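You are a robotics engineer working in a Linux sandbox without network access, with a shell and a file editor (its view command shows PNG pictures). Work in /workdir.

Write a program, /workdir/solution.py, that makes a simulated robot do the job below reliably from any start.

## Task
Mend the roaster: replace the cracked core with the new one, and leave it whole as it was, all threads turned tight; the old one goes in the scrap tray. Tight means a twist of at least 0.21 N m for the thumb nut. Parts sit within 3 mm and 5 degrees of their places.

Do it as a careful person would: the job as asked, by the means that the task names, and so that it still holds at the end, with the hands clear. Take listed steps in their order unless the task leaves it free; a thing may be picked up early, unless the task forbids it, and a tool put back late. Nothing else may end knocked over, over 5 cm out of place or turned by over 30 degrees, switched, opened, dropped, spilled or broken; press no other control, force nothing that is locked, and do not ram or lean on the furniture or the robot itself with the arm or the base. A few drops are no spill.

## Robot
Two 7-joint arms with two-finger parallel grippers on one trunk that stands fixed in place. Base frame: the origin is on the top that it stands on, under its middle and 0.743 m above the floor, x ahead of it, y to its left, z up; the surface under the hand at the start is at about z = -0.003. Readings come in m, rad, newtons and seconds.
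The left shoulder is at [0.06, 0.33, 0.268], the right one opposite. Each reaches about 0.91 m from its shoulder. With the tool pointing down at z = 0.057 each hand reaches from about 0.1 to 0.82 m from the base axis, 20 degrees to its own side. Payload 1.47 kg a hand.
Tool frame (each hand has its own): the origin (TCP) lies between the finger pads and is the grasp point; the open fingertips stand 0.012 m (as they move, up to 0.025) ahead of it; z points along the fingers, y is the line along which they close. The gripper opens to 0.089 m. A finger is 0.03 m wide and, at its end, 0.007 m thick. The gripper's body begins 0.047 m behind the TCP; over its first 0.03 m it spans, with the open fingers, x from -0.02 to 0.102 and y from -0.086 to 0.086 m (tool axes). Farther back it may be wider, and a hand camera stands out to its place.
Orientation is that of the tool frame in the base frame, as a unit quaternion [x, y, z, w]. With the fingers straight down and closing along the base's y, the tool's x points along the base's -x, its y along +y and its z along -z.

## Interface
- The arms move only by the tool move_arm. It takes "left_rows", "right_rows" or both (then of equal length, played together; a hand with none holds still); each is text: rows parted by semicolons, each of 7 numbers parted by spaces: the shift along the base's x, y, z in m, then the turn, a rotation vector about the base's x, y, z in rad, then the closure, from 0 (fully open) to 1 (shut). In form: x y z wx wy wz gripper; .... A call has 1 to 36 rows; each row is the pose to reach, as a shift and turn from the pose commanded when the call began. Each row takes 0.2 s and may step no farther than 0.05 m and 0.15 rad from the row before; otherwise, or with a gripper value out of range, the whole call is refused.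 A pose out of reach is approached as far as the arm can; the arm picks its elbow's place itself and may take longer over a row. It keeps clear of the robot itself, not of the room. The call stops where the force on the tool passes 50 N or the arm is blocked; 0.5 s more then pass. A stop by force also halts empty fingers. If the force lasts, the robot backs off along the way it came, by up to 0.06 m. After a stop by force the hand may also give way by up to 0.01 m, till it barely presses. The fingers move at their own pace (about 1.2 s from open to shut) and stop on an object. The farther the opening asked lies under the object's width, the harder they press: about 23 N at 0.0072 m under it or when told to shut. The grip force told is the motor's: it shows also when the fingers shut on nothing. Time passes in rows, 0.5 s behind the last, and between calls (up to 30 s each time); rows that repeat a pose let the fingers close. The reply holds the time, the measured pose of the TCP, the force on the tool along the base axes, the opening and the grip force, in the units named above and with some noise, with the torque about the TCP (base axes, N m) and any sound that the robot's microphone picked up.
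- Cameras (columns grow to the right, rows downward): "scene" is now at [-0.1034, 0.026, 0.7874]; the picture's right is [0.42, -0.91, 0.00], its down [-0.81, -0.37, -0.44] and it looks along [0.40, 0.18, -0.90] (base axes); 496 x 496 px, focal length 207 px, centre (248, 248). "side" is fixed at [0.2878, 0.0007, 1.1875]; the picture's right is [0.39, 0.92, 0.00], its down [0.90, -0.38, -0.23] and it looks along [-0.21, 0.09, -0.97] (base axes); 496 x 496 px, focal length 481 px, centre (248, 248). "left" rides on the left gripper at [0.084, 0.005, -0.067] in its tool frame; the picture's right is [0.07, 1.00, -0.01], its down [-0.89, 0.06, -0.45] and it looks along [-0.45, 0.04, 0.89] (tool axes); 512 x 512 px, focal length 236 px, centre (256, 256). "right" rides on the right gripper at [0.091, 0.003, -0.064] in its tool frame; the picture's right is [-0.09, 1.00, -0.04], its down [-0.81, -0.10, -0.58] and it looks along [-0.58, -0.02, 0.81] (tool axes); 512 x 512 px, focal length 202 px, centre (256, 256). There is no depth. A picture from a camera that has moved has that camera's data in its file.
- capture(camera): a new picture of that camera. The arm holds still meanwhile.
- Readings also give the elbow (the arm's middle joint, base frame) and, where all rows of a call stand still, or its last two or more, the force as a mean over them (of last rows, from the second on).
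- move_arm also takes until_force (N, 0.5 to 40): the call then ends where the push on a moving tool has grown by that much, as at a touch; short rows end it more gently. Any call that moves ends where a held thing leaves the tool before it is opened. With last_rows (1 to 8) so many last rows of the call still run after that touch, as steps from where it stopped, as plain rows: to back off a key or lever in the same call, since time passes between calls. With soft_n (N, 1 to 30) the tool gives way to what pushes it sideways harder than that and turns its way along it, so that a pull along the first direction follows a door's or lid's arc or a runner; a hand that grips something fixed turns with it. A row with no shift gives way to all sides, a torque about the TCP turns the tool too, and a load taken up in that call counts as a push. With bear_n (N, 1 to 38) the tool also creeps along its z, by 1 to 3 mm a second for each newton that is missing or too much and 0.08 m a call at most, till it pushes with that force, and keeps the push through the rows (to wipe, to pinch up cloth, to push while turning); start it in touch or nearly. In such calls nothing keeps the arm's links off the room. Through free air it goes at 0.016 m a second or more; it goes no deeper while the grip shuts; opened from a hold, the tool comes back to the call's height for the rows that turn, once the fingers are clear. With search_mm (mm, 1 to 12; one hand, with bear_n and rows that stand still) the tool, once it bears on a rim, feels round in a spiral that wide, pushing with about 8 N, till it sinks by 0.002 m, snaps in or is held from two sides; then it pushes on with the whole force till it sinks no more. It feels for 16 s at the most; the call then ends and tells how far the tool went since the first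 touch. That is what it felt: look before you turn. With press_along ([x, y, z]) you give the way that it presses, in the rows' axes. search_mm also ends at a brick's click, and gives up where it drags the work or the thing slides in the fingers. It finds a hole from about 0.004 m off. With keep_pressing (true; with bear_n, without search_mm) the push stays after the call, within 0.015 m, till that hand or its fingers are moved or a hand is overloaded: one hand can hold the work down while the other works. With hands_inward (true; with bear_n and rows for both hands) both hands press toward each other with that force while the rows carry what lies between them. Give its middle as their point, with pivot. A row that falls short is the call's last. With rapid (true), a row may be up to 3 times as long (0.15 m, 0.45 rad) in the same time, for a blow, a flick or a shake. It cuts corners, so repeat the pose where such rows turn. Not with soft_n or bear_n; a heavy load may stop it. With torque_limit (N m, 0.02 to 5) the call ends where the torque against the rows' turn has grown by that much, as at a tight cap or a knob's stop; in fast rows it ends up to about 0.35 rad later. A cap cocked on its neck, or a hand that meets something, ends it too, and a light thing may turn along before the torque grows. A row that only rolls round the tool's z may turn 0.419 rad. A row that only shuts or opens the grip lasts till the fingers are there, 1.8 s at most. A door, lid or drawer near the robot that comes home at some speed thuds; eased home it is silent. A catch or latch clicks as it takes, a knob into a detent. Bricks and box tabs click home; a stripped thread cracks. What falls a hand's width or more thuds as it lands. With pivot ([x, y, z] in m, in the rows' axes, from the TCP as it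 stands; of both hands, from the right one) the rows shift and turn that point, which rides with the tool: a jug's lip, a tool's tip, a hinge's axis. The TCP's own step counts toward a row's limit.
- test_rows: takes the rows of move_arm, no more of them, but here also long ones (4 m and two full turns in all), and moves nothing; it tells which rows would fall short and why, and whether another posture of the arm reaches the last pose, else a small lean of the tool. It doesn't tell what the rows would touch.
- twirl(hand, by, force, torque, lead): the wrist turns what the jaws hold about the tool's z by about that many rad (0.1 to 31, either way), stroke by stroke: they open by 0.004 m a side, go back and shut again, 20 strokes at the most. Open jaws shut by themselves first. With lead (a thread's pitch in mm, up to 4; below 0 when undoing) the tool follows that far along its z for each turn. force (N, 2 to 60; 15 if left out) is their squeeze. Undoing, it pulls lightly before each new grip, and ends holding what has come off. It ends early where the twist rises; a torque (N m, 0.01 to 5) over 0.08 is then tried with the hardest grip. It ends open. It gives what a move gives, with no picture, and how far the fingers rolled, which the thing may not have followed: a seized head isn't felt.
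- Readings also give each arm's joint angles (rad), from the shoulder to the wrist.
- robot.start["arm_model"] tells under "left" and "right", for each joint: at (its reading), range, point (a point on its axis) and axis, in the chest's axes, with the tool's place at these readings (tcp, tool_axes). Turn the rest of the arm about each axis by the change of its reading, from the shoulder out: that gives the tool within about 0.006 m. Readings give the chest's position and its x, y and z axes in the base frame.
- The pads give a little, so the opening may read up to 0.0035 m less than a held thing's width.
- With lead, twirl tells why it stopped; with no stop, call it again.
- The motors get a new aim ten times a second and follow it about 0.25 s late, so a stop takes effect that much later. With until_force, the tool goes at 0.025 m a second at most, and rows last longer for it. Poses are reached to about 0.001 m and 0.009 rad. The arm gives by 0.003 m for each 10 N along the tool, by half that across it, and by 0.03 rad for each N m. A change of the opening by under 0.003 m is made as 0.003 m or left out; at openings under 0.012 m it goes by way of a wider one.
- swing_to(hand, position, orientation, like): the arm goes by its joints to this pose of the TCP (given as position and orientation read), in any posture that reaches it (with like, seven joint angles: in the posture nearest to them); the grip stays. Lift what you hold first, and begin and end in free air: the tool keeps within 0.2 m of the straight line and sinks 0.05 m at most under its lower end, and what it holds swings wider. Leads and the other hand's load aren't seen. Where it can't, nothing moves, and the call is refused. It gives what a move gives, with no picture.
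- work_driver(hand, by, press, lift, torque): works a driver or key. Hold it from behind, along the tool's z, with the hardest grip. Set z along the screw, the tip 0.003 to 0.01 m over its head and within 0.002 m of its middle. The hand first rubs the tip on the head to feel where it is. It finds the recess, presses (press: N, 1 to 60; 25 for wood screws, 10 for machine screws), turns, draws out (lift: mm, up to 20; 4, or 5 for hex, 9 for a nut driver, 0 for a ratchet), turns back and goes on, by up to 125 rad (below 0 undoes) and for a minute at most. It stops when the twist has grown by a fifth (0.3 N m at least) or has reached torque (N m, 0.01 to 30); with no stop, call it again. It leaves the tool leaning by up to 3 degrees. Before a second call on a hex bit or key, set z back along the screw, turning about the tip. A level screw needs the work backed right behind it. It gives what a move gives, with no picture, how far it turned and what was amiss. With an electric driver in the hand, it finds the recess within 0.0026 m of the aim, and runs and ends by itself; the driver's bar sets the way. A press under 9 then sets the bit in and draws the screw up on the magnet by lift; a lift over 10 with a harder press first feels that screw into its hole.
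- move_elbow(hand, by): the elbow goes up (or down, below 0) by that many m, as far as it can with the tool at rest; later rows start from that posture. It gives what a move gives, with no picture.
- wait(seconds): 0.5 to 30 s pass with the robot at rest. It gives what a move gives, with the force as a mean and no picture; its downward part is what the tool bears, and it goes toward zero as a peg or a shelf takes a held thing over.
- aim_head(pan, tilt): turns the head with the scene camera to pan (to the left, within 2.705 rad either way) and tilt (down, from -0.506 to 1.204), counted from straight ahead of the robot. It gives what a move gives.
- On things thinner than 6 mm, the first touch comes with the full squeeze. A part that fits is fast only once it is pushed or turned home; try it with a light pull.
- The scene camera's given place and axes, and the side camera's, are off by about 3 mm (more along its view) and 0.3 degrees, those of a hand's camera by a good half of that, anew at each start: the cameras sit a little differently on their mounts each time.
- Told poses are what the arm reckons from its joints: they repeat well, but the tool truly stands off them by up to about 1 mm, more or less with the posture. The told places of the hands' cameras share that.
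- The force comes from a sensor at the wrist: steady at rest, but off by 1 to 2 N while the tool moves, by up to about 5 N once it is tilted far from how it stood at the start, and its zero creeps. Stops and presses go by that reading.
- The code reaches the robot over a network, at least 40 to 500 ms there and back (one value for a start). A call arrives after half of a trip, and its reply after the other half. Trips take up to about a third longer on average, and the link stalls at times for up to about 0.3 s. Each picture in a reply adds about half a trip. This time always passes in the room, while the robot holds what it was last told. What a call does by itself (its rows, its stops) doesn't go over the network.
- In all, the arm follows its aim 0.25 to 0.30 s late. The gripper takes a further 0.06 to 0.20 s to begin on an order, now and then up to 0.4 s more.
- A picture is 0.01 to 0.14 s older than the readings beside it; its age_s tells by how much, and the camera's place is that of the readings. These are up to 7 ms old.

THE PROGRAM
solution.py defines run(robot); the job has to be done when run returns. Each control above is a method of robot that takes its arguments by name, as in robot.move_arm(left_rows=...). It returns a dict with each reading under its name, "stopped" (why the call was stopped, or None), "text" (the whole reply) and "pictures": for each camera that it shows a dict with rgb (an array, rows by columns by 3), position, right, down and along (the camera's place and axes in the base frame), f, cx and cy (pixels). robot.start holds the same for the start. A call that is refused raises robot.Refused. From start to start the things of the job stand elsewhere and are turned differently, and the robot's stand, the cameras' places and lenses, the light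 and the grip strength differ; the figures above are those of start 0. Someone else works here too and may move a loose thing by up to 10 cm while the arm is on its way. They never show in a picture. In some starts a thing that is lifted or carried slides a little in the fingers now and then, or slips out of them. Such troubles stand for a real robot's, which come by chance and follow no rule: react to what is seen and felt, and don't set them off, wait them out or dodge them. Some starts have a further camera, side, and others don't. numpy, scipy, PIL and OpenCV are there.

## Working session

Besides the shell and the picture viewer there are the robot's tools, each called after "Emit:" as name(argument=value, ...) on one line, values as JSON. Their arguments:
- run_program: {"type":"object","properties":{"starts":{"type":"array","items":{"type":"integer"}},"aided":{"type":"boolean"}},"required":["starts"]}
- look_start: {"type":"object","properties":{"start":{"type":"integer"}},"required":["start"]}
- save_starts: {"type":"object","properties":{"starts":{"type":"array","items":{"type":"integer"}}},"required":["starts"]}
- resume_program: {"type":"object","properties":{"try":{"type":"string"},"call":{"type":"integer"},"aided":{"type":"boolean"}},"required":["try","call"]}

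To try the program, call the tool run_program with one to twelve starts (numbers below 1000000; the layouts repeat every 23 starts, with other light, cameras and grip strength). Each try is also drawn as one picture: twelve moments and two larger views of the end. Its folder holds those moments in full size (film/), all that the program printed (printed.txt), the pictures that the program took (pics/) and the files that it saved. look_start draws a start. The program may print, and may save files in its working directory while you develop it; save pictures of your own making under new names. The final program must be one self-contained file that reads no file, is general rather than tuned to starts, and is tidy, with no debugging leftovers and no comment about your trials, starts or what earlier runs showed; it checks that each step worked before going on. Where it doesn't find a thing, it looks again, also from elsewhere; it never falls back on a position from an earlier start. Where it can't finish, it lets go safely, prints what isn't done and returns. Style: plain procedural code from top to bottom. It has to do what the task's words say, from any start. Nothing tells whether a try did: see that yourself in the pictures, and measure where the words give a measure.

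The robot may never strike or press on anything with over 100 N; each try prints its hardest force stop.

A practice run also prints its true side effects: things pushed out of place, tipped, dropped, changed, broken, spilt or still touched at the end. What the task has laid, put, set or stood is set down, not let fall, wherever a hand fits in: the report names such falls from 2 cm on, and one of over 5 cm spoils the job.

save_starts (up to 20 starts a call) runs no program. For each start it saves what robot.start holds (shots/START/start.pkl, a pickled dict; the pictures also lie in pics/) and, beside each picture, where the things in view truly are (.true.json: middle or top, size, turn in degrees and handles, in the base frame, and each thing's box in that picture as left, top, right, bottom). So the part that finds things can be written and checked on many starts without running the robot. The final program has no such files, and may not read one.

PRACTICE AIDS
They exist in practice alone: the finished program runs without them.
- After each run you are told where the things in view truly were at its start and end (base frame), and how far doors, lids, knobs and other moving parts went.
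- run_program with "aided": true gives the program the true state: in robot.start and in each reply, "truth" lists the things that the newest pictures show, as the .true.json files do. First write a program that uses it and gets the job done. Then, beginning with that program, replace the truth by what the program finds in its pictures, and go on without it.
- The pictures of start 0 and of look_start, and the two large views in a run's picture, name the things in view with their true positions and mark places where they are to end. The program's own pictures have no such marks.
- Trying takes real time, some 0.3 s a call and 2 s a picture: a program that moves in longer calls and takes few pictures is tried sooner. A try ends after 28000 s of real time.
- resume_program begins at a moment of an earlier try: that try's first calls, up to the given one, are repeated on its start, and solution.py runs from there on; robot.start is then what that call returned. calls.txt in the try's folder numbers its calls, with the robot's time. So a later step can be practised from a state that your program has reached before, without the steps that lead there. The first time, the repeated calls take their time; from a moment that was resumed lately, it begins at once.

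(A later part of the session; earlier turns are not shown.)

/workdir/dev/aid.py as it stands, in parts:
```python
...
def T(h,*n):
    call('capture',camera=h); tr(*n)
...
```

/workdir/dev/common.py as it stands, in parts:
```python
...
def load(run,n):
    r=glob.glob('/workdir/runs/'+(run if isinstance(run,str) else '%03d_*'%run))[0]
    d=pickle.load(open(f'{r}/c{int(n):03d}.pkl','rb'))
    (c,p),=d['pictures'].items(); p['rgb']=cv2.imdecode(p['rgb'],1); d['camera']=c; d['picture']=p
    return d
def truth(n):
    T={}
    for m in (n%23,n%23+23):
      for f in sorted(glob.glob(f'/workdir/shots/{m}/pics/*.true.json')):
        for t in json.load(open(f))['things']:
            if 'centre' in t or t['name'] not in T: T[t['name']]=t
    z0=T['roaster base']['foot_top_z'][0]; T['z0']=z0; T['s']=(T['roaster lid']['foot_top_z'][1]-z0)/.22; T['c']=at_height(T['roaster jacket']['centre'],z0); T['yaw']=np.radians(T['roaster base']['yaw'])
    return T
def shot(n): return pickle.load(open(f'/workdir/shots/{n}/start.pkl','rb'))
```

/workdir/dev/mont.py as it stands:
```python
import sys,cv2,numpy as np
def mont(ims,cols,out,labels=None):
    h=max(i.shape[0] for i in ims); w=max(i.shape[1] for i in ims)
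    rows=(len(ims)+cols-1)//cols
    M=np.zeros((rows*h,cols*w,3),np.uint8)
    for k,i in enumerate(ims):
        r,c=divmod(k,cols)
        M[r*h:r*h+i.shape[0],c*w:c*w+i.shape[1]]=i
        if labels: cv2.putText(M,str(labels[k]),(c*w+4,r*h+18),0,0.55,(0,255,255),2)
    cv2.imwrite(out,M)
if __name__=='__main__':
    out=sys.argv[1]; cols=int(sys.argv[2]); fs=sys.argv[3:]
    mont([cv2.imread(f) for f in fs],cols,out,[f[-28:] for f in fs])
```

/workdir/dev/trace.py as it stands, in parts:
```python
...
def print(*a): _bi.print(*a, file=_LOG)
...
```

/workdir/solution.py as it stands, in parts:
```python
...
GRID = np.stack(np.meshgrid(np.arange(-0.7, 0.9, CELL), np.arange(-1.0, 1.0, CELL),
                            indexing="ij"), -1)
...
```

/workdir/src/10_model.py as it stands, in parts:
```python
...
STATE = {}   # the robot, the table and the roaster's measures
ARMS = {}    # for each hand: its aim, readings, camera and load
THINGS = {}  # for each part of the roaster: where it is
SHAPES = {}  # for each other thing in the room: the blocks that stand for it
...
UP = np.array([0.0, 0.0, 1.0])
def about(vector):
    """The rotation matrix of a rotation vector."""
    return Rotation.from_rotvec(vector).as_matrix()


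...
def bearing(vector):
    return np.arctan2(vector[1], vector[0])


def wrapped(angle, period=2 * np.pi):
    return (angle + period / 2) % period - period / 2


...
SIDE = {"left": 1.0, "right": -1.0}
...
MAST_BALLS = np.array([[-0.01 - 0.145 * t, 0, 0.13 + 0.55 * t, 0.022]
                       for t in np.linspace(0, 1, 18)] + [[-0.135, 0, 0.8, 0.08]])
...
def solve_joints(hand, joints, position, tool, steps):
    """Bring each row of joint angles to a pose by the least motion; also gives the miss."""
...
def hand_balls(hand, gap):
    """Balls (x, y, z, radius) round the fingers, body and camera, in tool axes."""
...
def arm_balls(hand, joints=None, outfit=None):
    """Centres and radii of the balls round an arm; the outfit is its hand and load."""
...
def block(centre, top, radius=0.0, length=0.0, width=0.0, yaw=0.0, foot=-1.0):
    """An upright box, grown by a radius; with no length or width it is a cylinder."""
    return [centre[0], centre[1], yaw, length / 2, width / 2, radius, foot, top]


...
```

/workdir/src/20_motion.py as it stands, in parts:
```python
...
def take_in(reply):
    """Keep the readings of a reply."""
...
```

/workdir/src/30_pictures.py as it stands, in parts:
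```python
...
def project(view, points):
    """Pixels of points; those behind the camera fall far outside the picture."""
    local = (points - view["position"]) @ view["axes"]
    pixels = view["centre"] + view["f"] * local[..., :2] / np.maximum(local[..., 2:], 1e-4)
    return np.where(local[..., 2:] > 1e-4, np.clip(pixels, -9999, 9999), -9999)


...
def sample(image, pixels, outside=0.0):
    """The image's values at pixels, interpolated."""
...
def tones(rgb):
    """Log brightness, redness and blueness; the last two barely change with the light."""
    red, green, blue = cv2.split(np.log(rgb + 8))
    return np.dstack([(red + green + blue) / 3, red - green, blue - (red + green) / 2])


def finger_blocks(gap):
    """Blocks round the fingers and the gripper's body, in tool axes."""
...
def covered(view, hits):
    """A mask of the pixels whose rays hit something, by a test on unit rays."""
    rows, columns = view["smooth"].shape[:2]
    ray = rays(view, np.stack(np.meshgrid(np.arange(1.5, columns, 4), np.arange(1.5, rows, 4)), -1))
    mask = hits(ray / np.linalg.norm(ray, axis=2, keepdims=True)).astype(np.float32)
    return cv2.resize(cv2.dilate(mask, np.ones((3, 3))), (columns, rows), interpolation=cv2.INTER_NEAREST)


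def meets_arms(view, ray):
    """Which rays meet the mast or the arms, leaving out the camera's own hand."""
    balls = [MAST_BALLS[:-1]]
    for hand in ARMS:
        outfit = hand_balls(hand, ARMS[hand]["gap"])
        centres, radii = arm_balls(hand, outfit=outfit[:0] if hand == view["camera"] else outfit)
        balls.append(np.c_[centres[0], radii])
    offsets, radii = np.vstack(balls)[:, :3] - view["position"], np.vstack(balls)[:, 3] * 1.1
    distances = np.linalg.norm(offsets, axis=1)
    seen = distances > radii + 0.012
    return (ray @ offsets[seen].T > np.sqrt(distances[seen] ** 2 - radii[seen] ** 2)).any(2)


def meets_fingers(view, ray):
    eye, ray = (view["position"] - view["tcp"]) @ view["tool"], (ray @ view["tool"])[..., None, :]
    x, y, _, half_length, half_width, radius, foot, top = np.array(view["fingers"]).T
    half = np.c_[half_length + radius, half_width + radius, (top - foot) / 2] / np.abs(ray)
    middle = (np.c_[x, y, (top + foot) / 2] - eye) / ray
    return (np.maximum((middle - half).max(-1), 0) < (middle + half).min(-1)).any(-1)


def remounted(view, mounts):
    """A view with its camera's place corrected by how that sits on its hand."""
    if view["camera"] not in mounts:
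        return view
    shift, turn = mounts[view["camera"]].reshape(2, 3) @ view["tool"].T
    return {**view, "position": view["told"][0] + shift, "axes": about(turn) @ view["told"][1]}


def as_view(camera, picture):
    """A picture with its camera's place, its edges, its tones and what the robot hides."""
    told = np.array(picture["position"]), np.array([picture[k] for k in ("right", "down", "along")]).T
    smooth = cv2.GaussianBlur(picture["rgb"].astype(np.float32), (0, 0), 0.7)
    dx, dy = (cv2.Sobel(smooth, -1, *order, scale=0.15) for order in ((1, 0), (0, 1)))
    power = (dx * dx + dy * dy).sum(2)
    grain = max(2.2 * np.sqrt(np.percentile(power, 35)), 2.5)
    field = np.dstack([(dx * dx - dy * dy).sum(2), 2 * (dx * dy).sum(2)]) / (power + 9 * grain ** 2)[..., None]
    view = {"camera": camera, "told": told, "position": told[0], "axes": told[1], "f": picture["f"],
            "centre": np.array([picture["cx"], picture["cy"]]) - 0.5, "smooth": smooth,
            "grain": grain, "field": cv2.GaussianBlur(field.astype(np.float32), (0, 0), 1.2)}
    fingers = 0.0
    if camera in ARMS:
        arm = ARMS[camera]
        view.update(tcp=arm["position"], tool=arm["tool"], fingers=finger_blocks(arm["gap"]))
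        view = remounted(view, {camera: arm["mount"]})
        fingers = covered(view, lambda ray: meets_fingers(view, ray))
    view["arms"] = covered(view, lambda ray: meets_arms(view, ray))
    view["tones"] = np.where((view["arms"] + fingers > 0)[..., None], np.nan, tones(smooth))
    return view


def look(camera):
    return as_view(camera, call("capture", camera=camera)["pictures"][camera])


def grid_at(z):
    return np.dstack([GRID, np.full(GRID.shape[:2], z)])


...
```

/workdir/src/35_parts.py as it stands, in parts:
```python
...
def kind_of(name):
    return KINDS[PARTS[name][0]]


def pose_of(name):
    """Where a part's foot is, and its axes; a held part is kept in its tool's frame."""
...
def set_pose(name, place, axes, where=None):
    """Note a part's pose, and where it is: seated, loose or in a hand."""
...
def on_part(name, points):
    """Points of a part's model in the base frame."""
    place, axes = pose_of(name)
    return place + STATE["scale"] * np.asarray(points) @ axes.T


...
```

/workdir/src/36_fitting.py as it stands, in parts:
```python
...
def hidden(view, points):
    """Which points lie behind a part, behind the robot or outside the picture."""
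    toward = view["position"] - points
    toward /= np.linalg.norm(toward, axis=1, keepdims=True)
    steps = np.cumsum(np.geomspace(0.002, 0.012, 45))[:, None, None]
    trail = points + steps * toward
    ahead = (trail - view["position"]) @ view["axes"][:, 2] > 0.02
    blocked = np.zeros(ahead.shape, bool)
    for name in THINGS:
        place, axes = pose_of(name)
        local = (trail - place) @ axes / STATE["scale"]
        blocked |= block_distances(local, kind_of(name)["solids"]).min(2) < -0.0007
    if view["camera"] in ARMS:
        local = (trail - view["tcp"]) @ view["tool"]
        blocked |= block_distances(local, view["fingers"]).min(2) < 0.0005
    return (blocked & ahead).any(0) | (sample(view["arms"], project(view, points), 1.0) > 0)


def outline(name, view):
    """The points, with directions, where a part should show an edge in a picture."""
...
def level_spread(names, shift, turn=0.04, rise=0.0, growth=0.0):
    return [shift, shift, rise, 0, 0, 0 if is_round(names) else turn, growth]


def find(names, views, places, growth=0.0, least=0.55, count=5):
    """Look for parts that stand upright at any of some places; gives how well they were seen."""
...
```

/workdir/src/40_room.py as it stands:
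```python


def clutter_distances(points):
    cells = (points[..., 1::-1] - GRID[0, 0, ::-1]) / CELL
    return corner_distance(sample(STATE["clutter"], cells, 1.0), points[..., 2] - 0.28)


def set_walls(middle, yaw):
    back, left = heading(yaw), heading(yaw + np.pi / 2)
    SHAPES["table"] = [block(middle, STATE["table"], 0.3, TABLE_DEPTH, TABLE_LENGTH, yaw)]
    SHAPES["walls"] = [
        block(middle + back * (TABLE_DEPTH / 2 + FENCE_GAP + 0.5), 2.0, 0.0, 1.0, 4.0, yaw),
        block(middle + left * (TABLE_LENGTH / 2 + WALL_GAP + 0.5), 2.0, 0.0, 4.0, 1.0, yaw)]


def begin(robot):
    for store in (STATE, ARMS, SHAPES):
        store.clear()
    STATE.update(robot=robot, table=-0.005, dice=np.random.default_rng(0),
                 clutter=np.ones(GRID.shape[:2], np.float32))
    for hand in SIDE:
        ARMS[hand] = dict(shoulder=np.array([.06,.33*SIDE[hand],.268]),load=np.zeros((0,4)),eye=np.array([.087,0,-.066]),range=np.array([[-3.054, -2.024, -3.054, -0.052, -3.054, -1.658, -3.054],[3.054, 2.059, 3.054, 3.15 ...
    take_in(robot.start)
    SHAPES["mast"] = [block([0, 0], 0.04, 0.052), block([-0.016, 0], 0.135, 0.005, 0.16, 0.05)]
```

```bash
cd /workdir && python3 - <<'E'
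import re
s=open('src/40_room.py').read()
i=s.index('def begin(robot)')
s=s[:i]+'''def begin(robot):
    """Take in what the robot tells about itself."""
    for store in (STATE, ARMS, THINGS, SHAPES):
        store.clear()
    STATE.update(robot=robot, table=-0.005, scale=1.02, dice=np.random.default_rng(0),
                 clutter=np.ones(GRID.shape[:2], np.float32))
    for hand in SIDE:
        model = robot.start["arm_model"][hand]
        ARMS[hand] = {"shoulder": np.add(robot.start["chest position"], model["point"][0]),
                      "range": np.transpose(model["range"]), "closure": 0.0, "mount": np.zeros(6),
                      "load": np.zeros((0, 4))}
    take_in(robot.start)
    for hand, arm in ARMS.items():
        picture = robot.start["pictures"][hand]
        arm["eye"] = (picture["position"] - arm["position"]) @ arm["tool"]
        arm["gaze"] = np.array(picture["along"]) @ arm["tool"]
    SHAPES["mast"] = [block([0, 0], 0.04, 0.052), block([-0.016, 0], 0.135, 0.005, 0.16, 0.05)]
'''
open('src/40_room.py','w').write(s)
E
cat >> dev/common.py <<'E'
def boot(n):
    class R: start=shot(n)
    begin(R); return R.start
def oldview(run,n):
    """view from an early run (no saved arm state)"""
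    r=glob.glob('/workdir/runs/'+(run if isinstance(run,str) else '%03d_*'%run))[0]
    st=int(r.split('start')[-1]); d=load(run,n); h=d['camera']; p=d['picture']; S=shot(st); p0=S['pictures'][h]
    A=lambda p:np.array([p[k] for k in('right','down','along')]).T
    t0=Rotation.from_quat(S[h+'_orientation']).as_matrix(); tool=Rotation.from_matrix(A(p)@A(p0).T@t0).as_matrix(); eye=(p0['position']-np.array(S[h+'_position']))@t0
    gap=.0887; q=np.array(S[h+'_joint angles'])
    import re
    for l in open(r+'/log.txt'):
        m=re.match(r'#(\d+) \S+ \S+ '+h+r'.* g([\d.]+)/',l)
        if m and int(m[1])<n:
            gap=float(m[2]); mq=re.search(r' q\[(.*?)\]',l)
            if mq: q=np.array(eval('['+mq[1]+']'))
    ARMS[h].update(tool=tool,position=p['position']-tool@eye,gap=gap); ARMS[h]['joints']=solve_joints(h,q,ARMS[h]['position'],tool,30)[0][0]
    v=as_view(h,p); v['truth']=d['truth']; return v
def whole(T,names=None):
    STATE['scale']=T['s']; STATE['table']=T['z0']; ax=about(UP*T['yaw'])
    for n in names or list(PARTS)[:-1]: set_pose(n,T['c']+T['s']*ax@PARTS[n][1],ax,'seated')
def draw(v,names=None,k=2,crop=None,col=(0,255,0),im=None):
    if im is None:
        im=np.clip(v['smooth'],0,255).astype(np.uint8)[...,::-1].copy()
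        m=np.isnan(v['tones'][...,0]).astype(np.uint8); im[(m-cv2.erode(m,np.ones((3,3))))>0]=(255,0,255)
        im=cv2.resize(im,None,fx=k,fy=k,interpolation=cv2.INTER_CUBIC)
    P=[project(v,outline(n,v)[:,:3]) for n in (list(THINGS) if names is None else names)]
    P=(np.vstack(P)+.5)*k-.5 if P else np.zeros((0,2))
    for p in P: cv2.circle(im,tuple(np.round(p*16).astype(int).tolist()),20,col,-1,cv2.LINE_AA,4)
    if crop and len(P):
        c=np.clip((P.min(0)+P.max(0))/2,crop/2,im.shape[0]-crop/2).astype(int); im=im[c[1]-crop//2:c[1]+crop//2,c[0]-crop//2:c[0]+crop//2]
    return im
E
cat > /tmp/t1.py <<'E'
exec(open('/workdir/dev/common.py').read())
boot(2); T=truth(2); whole(T); ims=[]
for n in (3,6):
    t=time.time(); v=oldview(8,n); print(time.time()-t); ims.append(draw(v,k=1.5))
del THINGS['lid']
for n in (27,70):
    v=oldview(8,n); ims.append(draw(v,k=1.5))
mont(ims,2,'/workdir/pics/m.png')
E
python3 /tmp/t1.py
```

```text
Traceback (most recent call last):
  File "/tmp/t1.py", line 4, in <module>
    t=time.time(); v=oldview(8,n); print(time.time()-t); ims.append(draw(v,k=1.5))
                     ~~~~~~~^^^^^
  File "<string>", line 38, in oldview
FileNotFoundError: [Errno 2] No such file or directory: '/workdir/runs/008_start2/log.txt'
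```

View /workdir/pics/m.png

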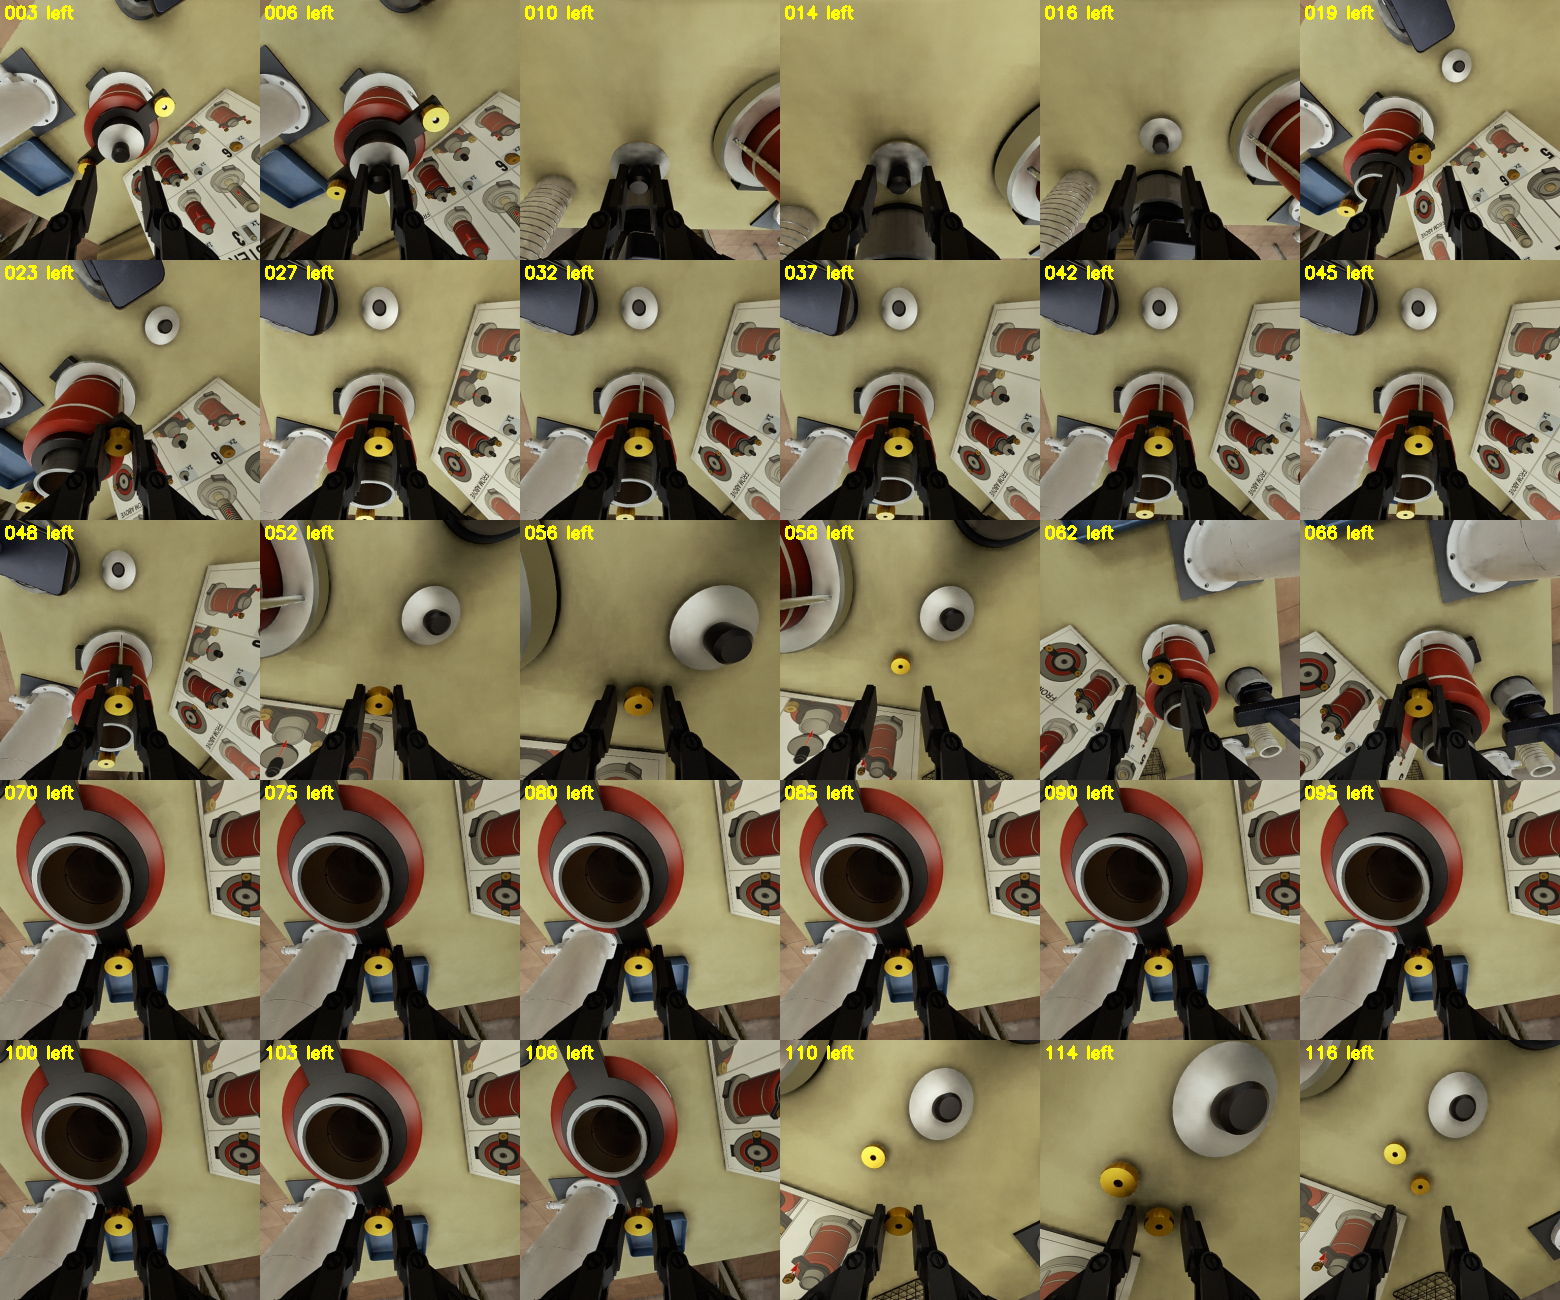

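```bash
cd /workdir && sed -i "s#for l in open(r+'/log.txt'):#for l in open((glob.glob(r+'/log.txt')+[r+'/printed.txt'])[0]):#" dev/common.py && python3 /tmp/t1.py
```

```text
0.06191229820251465
0.05525493621826172
```

View /workdir/pics/m.png

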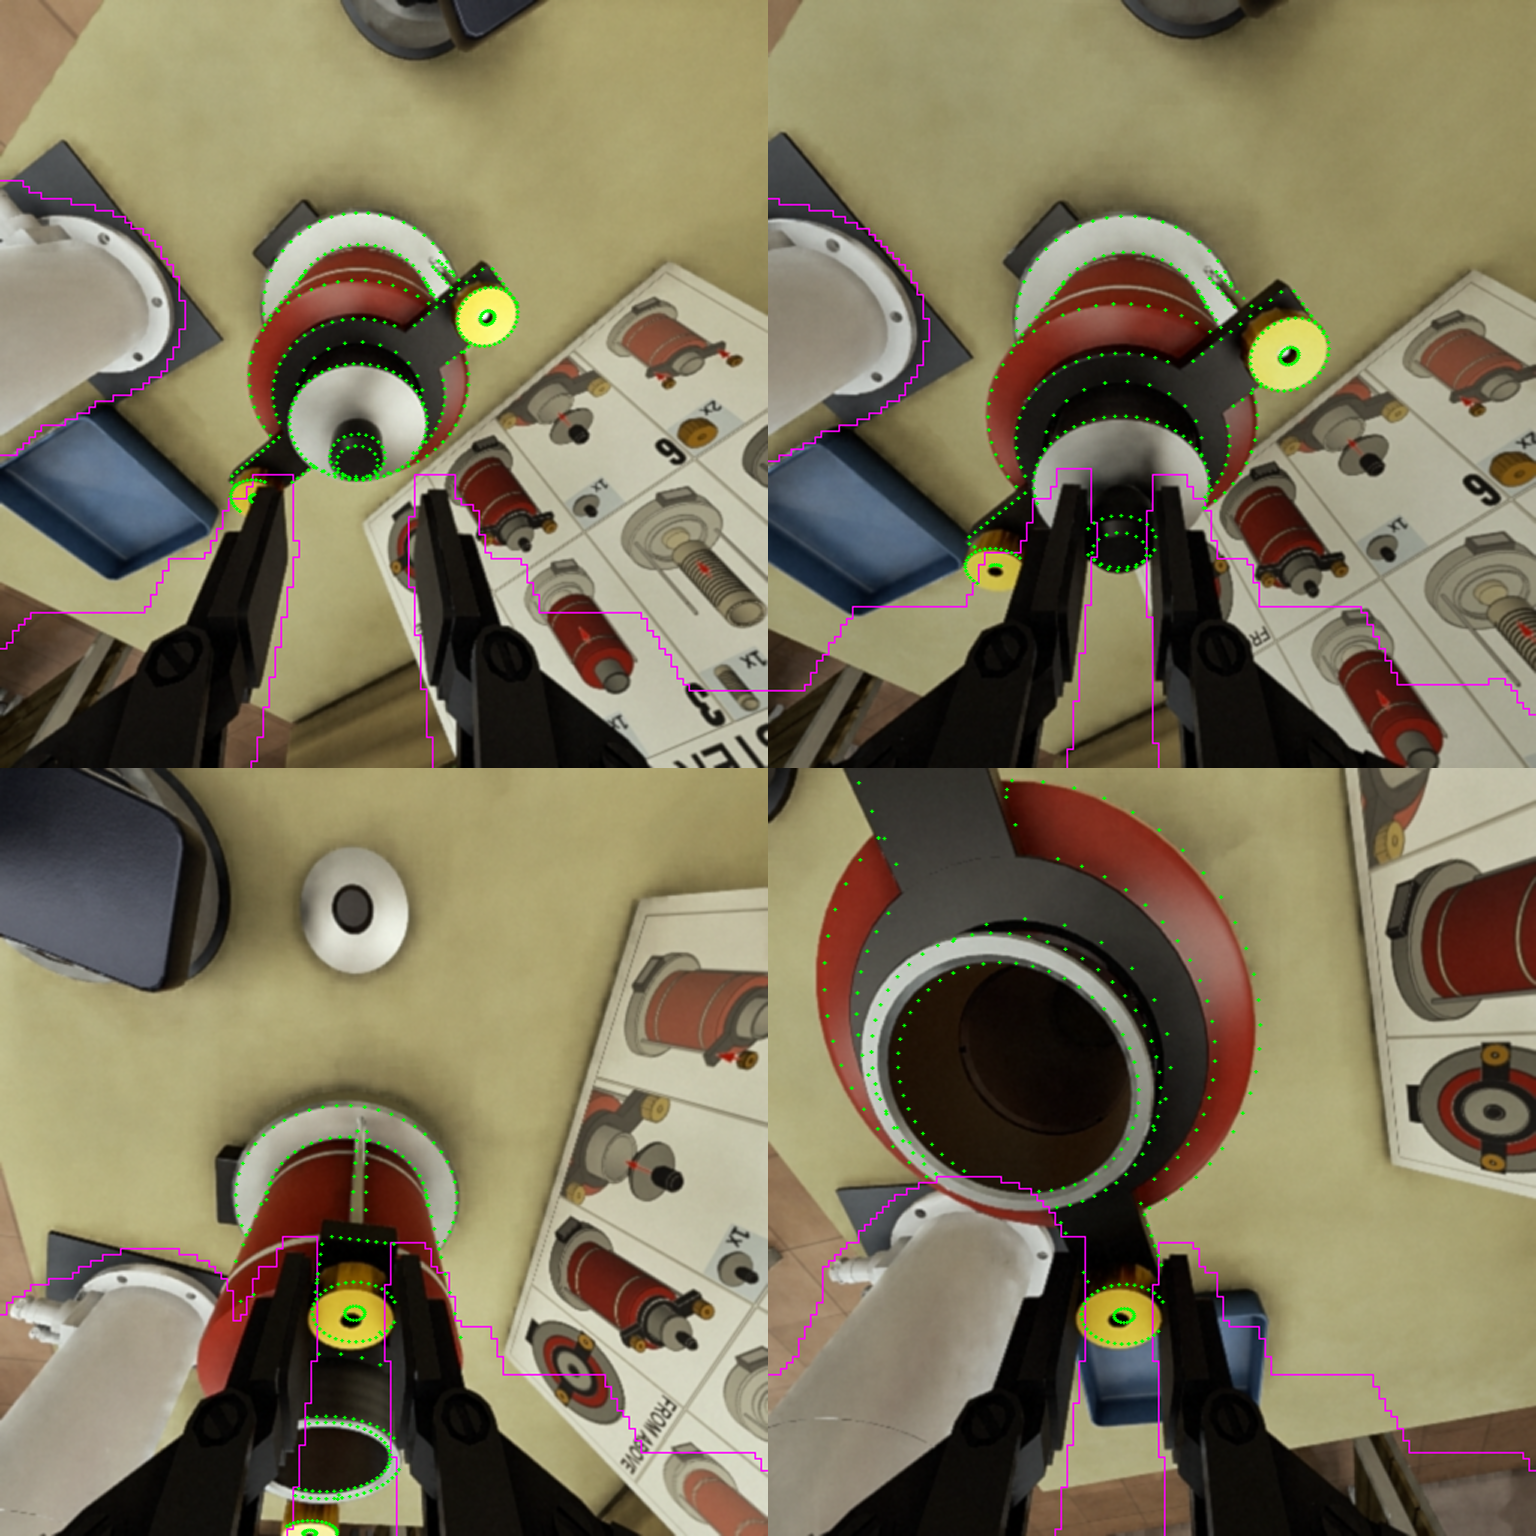

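```bash
cd /workdir && python3 - <<'E'
s=open('src/30_pictures.py').read()
a=s.index('def meets_arms'); b=s.index('def meets_fingers')
s=s[:a]+'''def robot_balls(camera):
    """Balls round the mast and the arms, leaving out the camera's own hand."""
    balls = [MAST_BALLS[:-1]]
    for hand in ARMS:
        outfit = hand_balls(hand, ARMS[hand]["gap"])
        centres, radii = arm_balls(hand, outfit=outfit[:0] if hand == camera else outfit)
        balls.append(np.c_[centres[0], 1.1 * radii])
    return np.vstack(balls)


def meets_balls(eye, ray, balls, length=np.inf):
    """Which unit rays from an eye meet a ball within their length."""
    offsets, radii = balls[:, :3] - eye, balls[:, 3]
    distances = np.linalg.norm(offsets, axis=1)
    seen = distances > radii + 0.012
    tangents = np.sqrt(distances[seen] ** 2 - radii[seen] ** 2)
    return ((ray @ offsets[seen].T > tangents) & (tangents < length)).any(-1)


'''+s[b:]
a=s.index('    fingers = 0.0\n'); b=s.index('def look(')
s=s[:a]+'''    view["balls"], robot = robot_balls(camera), 0.0
    if camera in ARMS:
        arm = ARMS[camera]
        view.update(tcp=arm["position"], tool=arm["tool"], fingers=finger_blocks(arm["gap"]))
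        view = remounted(view, {camera: arm["mount"]})
        robot = covered(view, lambda ray: meets_fingers(view, ray))
    robot = robot + covered(view, lambda ray: meets_balls(view["position"], ray, view["balls"]))
    view["tones"] = np.where(robot[..., None] > 0, np.nan, tones(smooth))
    return view


'''+s[b:]
open('src/30_pictures.py','w').write(s)
s=open('src/36_fitting.py').read()
s=s.replace('''    toward /= np.linalg.norm(toward, axis=1, keepdims=True)
''','''    length = np.linalg.norm(toward, axis=1, keepdims=True)
    toward /= length
''').replace('''    return (blocked & ahead).any(0) | (sample(view["arms"], project(view, points), 1.0) > 0)
''','''    outside = (np.abs(project(view, points) - view["centre"]) > view["centre"] - 3).any(1)
    return (blocked & ahead).any(0) | outside | meets_balls(view["position"], -toward, view["balls"], length)
''')
open('src/36_fitting.py','w').write(s)
E
cat > /tmp/t2.py <<'E'
exec(open('/workdir/dev/common.py').read())
ims=[]
for n in range(46):
    S=boot(n); T=truth(n); v=as_view('scene',S['pictures']['scene'])
    names=list(PARTS)[:-1]
    for k in names: set_pose(k,STATE['scale']*np.array(PARTS[k][1],float),np.eye(3),'seated')
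    G=grid_at(-.005); pl=G[(np.abs(GRID-[.15,0])<[.4,.65]).all(2)]
    t=time.time(); sh=find(names,[v],pl,growth=.04,least=.3); p,ax=pose_of('base')
    print(n,'%.1fs share %.2f'%(time.time()-t,sh),((p-T['c'])*1000).round(1),'yaw %.1f'%np.degrees(wrapped(bearing(ax[:,0])-T['yaw'],np.pi)),'s %.3f %.3f'%(STATE['scale'],T['s']))
    ims.append(draw(v,k=2.5,crop=192))
mont(ims,8,'/workdir/pics/m.png',list(range(46)))
E
python3 /tmp/t2.py
```

```text
Traceback (most recent call last):
  File "/tmp/t2.py", line 8, in <module>
    t=time.time(); sh=find(names,[v],pl,growth=.04,least=.3); p,ax=pose_of('base')
                      ~~~~^^^^^^^^^^^^^^^^^^^^^^^^^^^^^^^^^^
  File "/workdir/src/36_fitting.py", line 169, in find
    for place, yaw in likely_poses(names, views, places, count):
                      ~~~~~~~~~~~~^^^^^^^^^^^^^^^^^^^^^^^^^^^^^
  File "/workdir/src/36_fitting.py", line 141, in likely_poses
    places = places[np.argsort(-likeness(places, 0.0))[:1500]]
                                ~~~~~~~~^^^^^^^^^^^^^
  File "/workdir/src/36_fitting.py", line 137, in likeness
    seen = [sample(view["tones"], project(view, points), np.nan) for view in views]
            ~~~~~~^^^^^^^^^^^^^^^^^^^^^^^^^^^^^^^^^^^^^^^^^^^^^^
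  File "/workdir/src/30_pictures.py", line 35, in sample
    values = cv2.remap(image.astype(np.float32, copy=False), spread, None, cv2.INTER_LINEAR,
cv2.error: OpenCV(4.12.0) /io/opencv/modules/imgproc/src/imgwarp.cpp:1713: error: (-215:Assertion failed) dst.cols < SHRT_MAX && dst.rows < SHRT_MAX && src.cols < SHRT_MAX && src.rows < SHRT_MAX in function 'remap'
```

```bash
cd /workdir && cat >> src/36_fitting.py <<'E'


def places_round(centre, reach, step):
    """A level grid of places within some reach of a centre."""
    ticks = np.arange(-reach, reach + step / 2, step)
    offsets = np.stack(np.meshgrid(ticks, ticks, [0.0]), -1).reshape(-1, 3)
    return centre + offsets[np.linalg.norm(offsets, axis=1) <= reach]
E
sed -i 's/G=grid_at(-.005); pl=.*/pl=places_round([.1,0,-.005],.6,.008)/' /tmp/t2.py; python3 /tmp/t2.py
```

```text
0 1.0s share 0.55 [-14.7 143.5  -2. ] yaw 19.9 s 1.088 1.000
1 0.9s share 0.35 [-432.1 -347.6    3. ] yaw -32.6 s 0.948 0.950
2 0.9s share 0.76 [-1.5 -0.6 -1. ] yaw -0.3 s 0.962 0.964
3 1.0s share 0.31 [ 211.  -299.6   -1.9] yaw 22.5 s 0.965 1.027
4 0.9s share 0.00 [-182.  101.    7.] yaw 81.0 s 1.020 1.023
5 1.1s share 0.76 [-0.7  2.   0. ] yaw 0.1 s 0.953 0.955
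6 0.9s share 0.76 [-7.   1.9  4.1] yaw 0.4 s 0.962 0.968
7 1.1s share 0.37 [-151.8  443.9    2. ] yaw -58.5 s 0.944 1.091
8 0.9s share 0.72 [ 1.2 -6.   2.1] yaw 0.3 s 0.979 0.982
9 1.1s share 0.32 [401.4  97.   -1.3] yaw 24.4 s 0.967 1.005
10 0.9s share 0.52 [-129.1  425.6   -4.1] yaw 37.7 s 1.011 1.032
11 1.0s share 0.42 [  32.9 -208.2    3. ] yaw -53.8 s 1.117 1.050
12 0.9s share 0.59 [-149.8 -214.3    2. ] yaw 60.2 s 0.978 1.095
13 1.0s share 0.49 [ -12.4 -148.     0. ] yaw 22.3 s 1.031 1.059
14 1.0s share 0.35 [-174.8 -197.3   -3.1] yaw -67.0 s 1.008 1.041
15 1.0s share 0.35 [ 122.8 -240.7    1.9] yaw -29.4 s 1.053 0.968
16 1.0s share 0.54 [ 1.5 -6.8  1. ] yaw 27.3 s 1.065 1.059
17 1.0s share 0.54 [-1.2  1.   2. ] yaw 51.1 s 0.955 0.955
18 0.9s share 0.50 [-613.5  263.7    4.1] yaw -20.6 s 0.971 0.973
19 1.1s share 0.73 [-2.2  1.1  1. ] yaw 0.1 s 0.970 0.964
20 1.0s share 0.77 [-7.3  1.2 -3.9] yaw -1.3 s 0.954 0.950
21 1.1s share 0.32 [-268.9  168.4   -4. ] yaw 17.6 s 1.071 0.955
22 1.0s share 0.75 [-6.   4.5 -3.9] yaw 0.4 s 0.983 0.968
23 1.1s share 0.37 [-13.7 150.2  -2. ] yaw 15.2 s 1.085 1.000
24 0.9s share 0.54 [-370.7 -298.6    3. ] yaw 50.2 s 0.946 0.950
25 1.0s share 0.71 [ 2.7  2.8 -0.9] yaw 0.1 s 0.958 0.964
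26 1.0s share 0.78 [ 1.2  5.1 -2. ] yaw 0.7 s 1.033 1.027
27 1.2s share 0.78 [-1.1  2.6  2. ] yaw -0.3 s 1.024 1.023
28 0.9s share 0.00 [-118.  139.    5.] yaw 86.0 s 1.020 0.955
29 1.0s share 0.44 [-120.6 -466.6    4. ] yaw 42.3 s 0.966 0.968
30 1.1s share 0.00 [-196.  111.    7.] yaw 72.0 s 1.020 1.091
31 1.3s share 0.75 [-1.2  0.8  2. ] yaw 0.7 s 0.977 0.982
32 1.0s share 0.76 [-3.3  4.3 -1. ] yaw 0.2 s 1.010 1.005
33 1.1s share 0.73 [-0.7  0.2 -4. ] yaw 1.1 s 1.049 1.032
34 0.9s share 0.50 [-582.9  326.9    3. ] yaw 15.4 s 0.964 1.050
35 0.9s share 0.33 [406.1  63.1   2.1] yaw 63.3 s 1.054 1.095
36 1.0s share 0.49 [ -30.1 -150.8    0. ] yaw 10.3 s 1.043 1.059
37 0.9s share 0.32 [-199.6  455.7   -2.9] yaw 70.8 s 0.984 1.041
38 1.1s share 0.77 [-1.8  0.3  2. ] yaw -0.4 s 0.970 0.968
39 1.1s share 0.57 [1.3 0.2 1. ] yaw -59.2 s 1.064 1.059
40 1.1s share 0.00 [-114.  158.    7.] yaw -74.0 s 1.020 0.955
41 1.0s share 0.30 [ 229.8 -431.2    3.9] yaw -43.3 s 0.997 0.973
42 1.1s share 0.76 [-2.9 -3.9  1. ] yaw 0.1 s 0.967 0.964
43 1.0s share 0.75 [-5.  -0.  -3.9] yaw -0.1 s 0.958 0.950
44 1.1s share 0.36 [-251.4  179.6   -4. ] yaw 12.2 s 0.937 0.955
45 1.0s share 0.57 [ 1.8  0.4 -4. ] yaw 17.1 s 0.981 0.968
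```

```bash
cd /workdir && cat > /tmp/t3.py <<'E'
exec(open('/workdir/dev/common.py').read())
ims=[];R=[]
for n in range(46):
    S=boot(n); T=truth(n); v=as_view('scene',S['pictures']['scene']); whole(T); names=list(THINGS)
    sh=fit(names,[v],level_spread(names,.004),least=0); o=[]
    for k in names:
        for c in kind_of(k)['cues']:
            s=sample(v['tones'],project(v,on_part(k,c[:,:6].reshape(-1,3))),np.nan); o.append(np.nanmean(np.tanh(((s[::2]-s[1::2])*c[:,6:]).sum(1))))
    R.append([sh]+o)
    if n<24: ims.append(draw(v,k=4,crop=260))
R=np.array(R); print([k for k in names for c in kind_of(k)['cues']]); print(np.nanpercentile(R,[0,10,50,90],axis=0).round(2)); print(np.isnan(R).sum(0))
mont(ims,6,'/workdir/pics/m.png',list(range(46)))
E
python3 /tmp/t3.py 2>&1 | grep -v -i warn | tail -7
```

```text
  s=sample(v['tones'],project(v,on_part(k,c[:,:6].reshape(-1,3))),np.nan); o.append(np.nanmean(np.tanh(((s[::2]-s[1::2])*c[:,6:]).sum(1))))
['base', 'cracked core', 'jacket', 'jacket', 'yoke', 'yoke', 'yoke', 'yoke', 'yoke', 'first nut', 'first nut', 'second nut', 'second nut', 'lid']
[[ 0.7  -0.07 -0.68  0.1   0.66 -0.53 -0.37 -0.66  0.17 -0.15 -0.06  0.19 -0.12  0.23  0.86]
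 [ 0.72  0.07 -0.63  0.19  0.7  -0.02  0.12 -0.36  0.32  0.06  0.17  0.46  0.02  0.45  0.89]
 [ 0.75  0.27 -0.47  0.32  0.76  0.58  0.6   0.12  0.56  0.28  0.36  0.76  0.29  0.69  0.95]
 [ 0.79  0.42 -0.22  0.47  0.83  0.9   0.89  0.66  0.87  0.48  0.67  0.91  0.71  0.86  0.98]]
[0 0 0 0 0 3 3 0 0 0 6 4 1 0 0]
```

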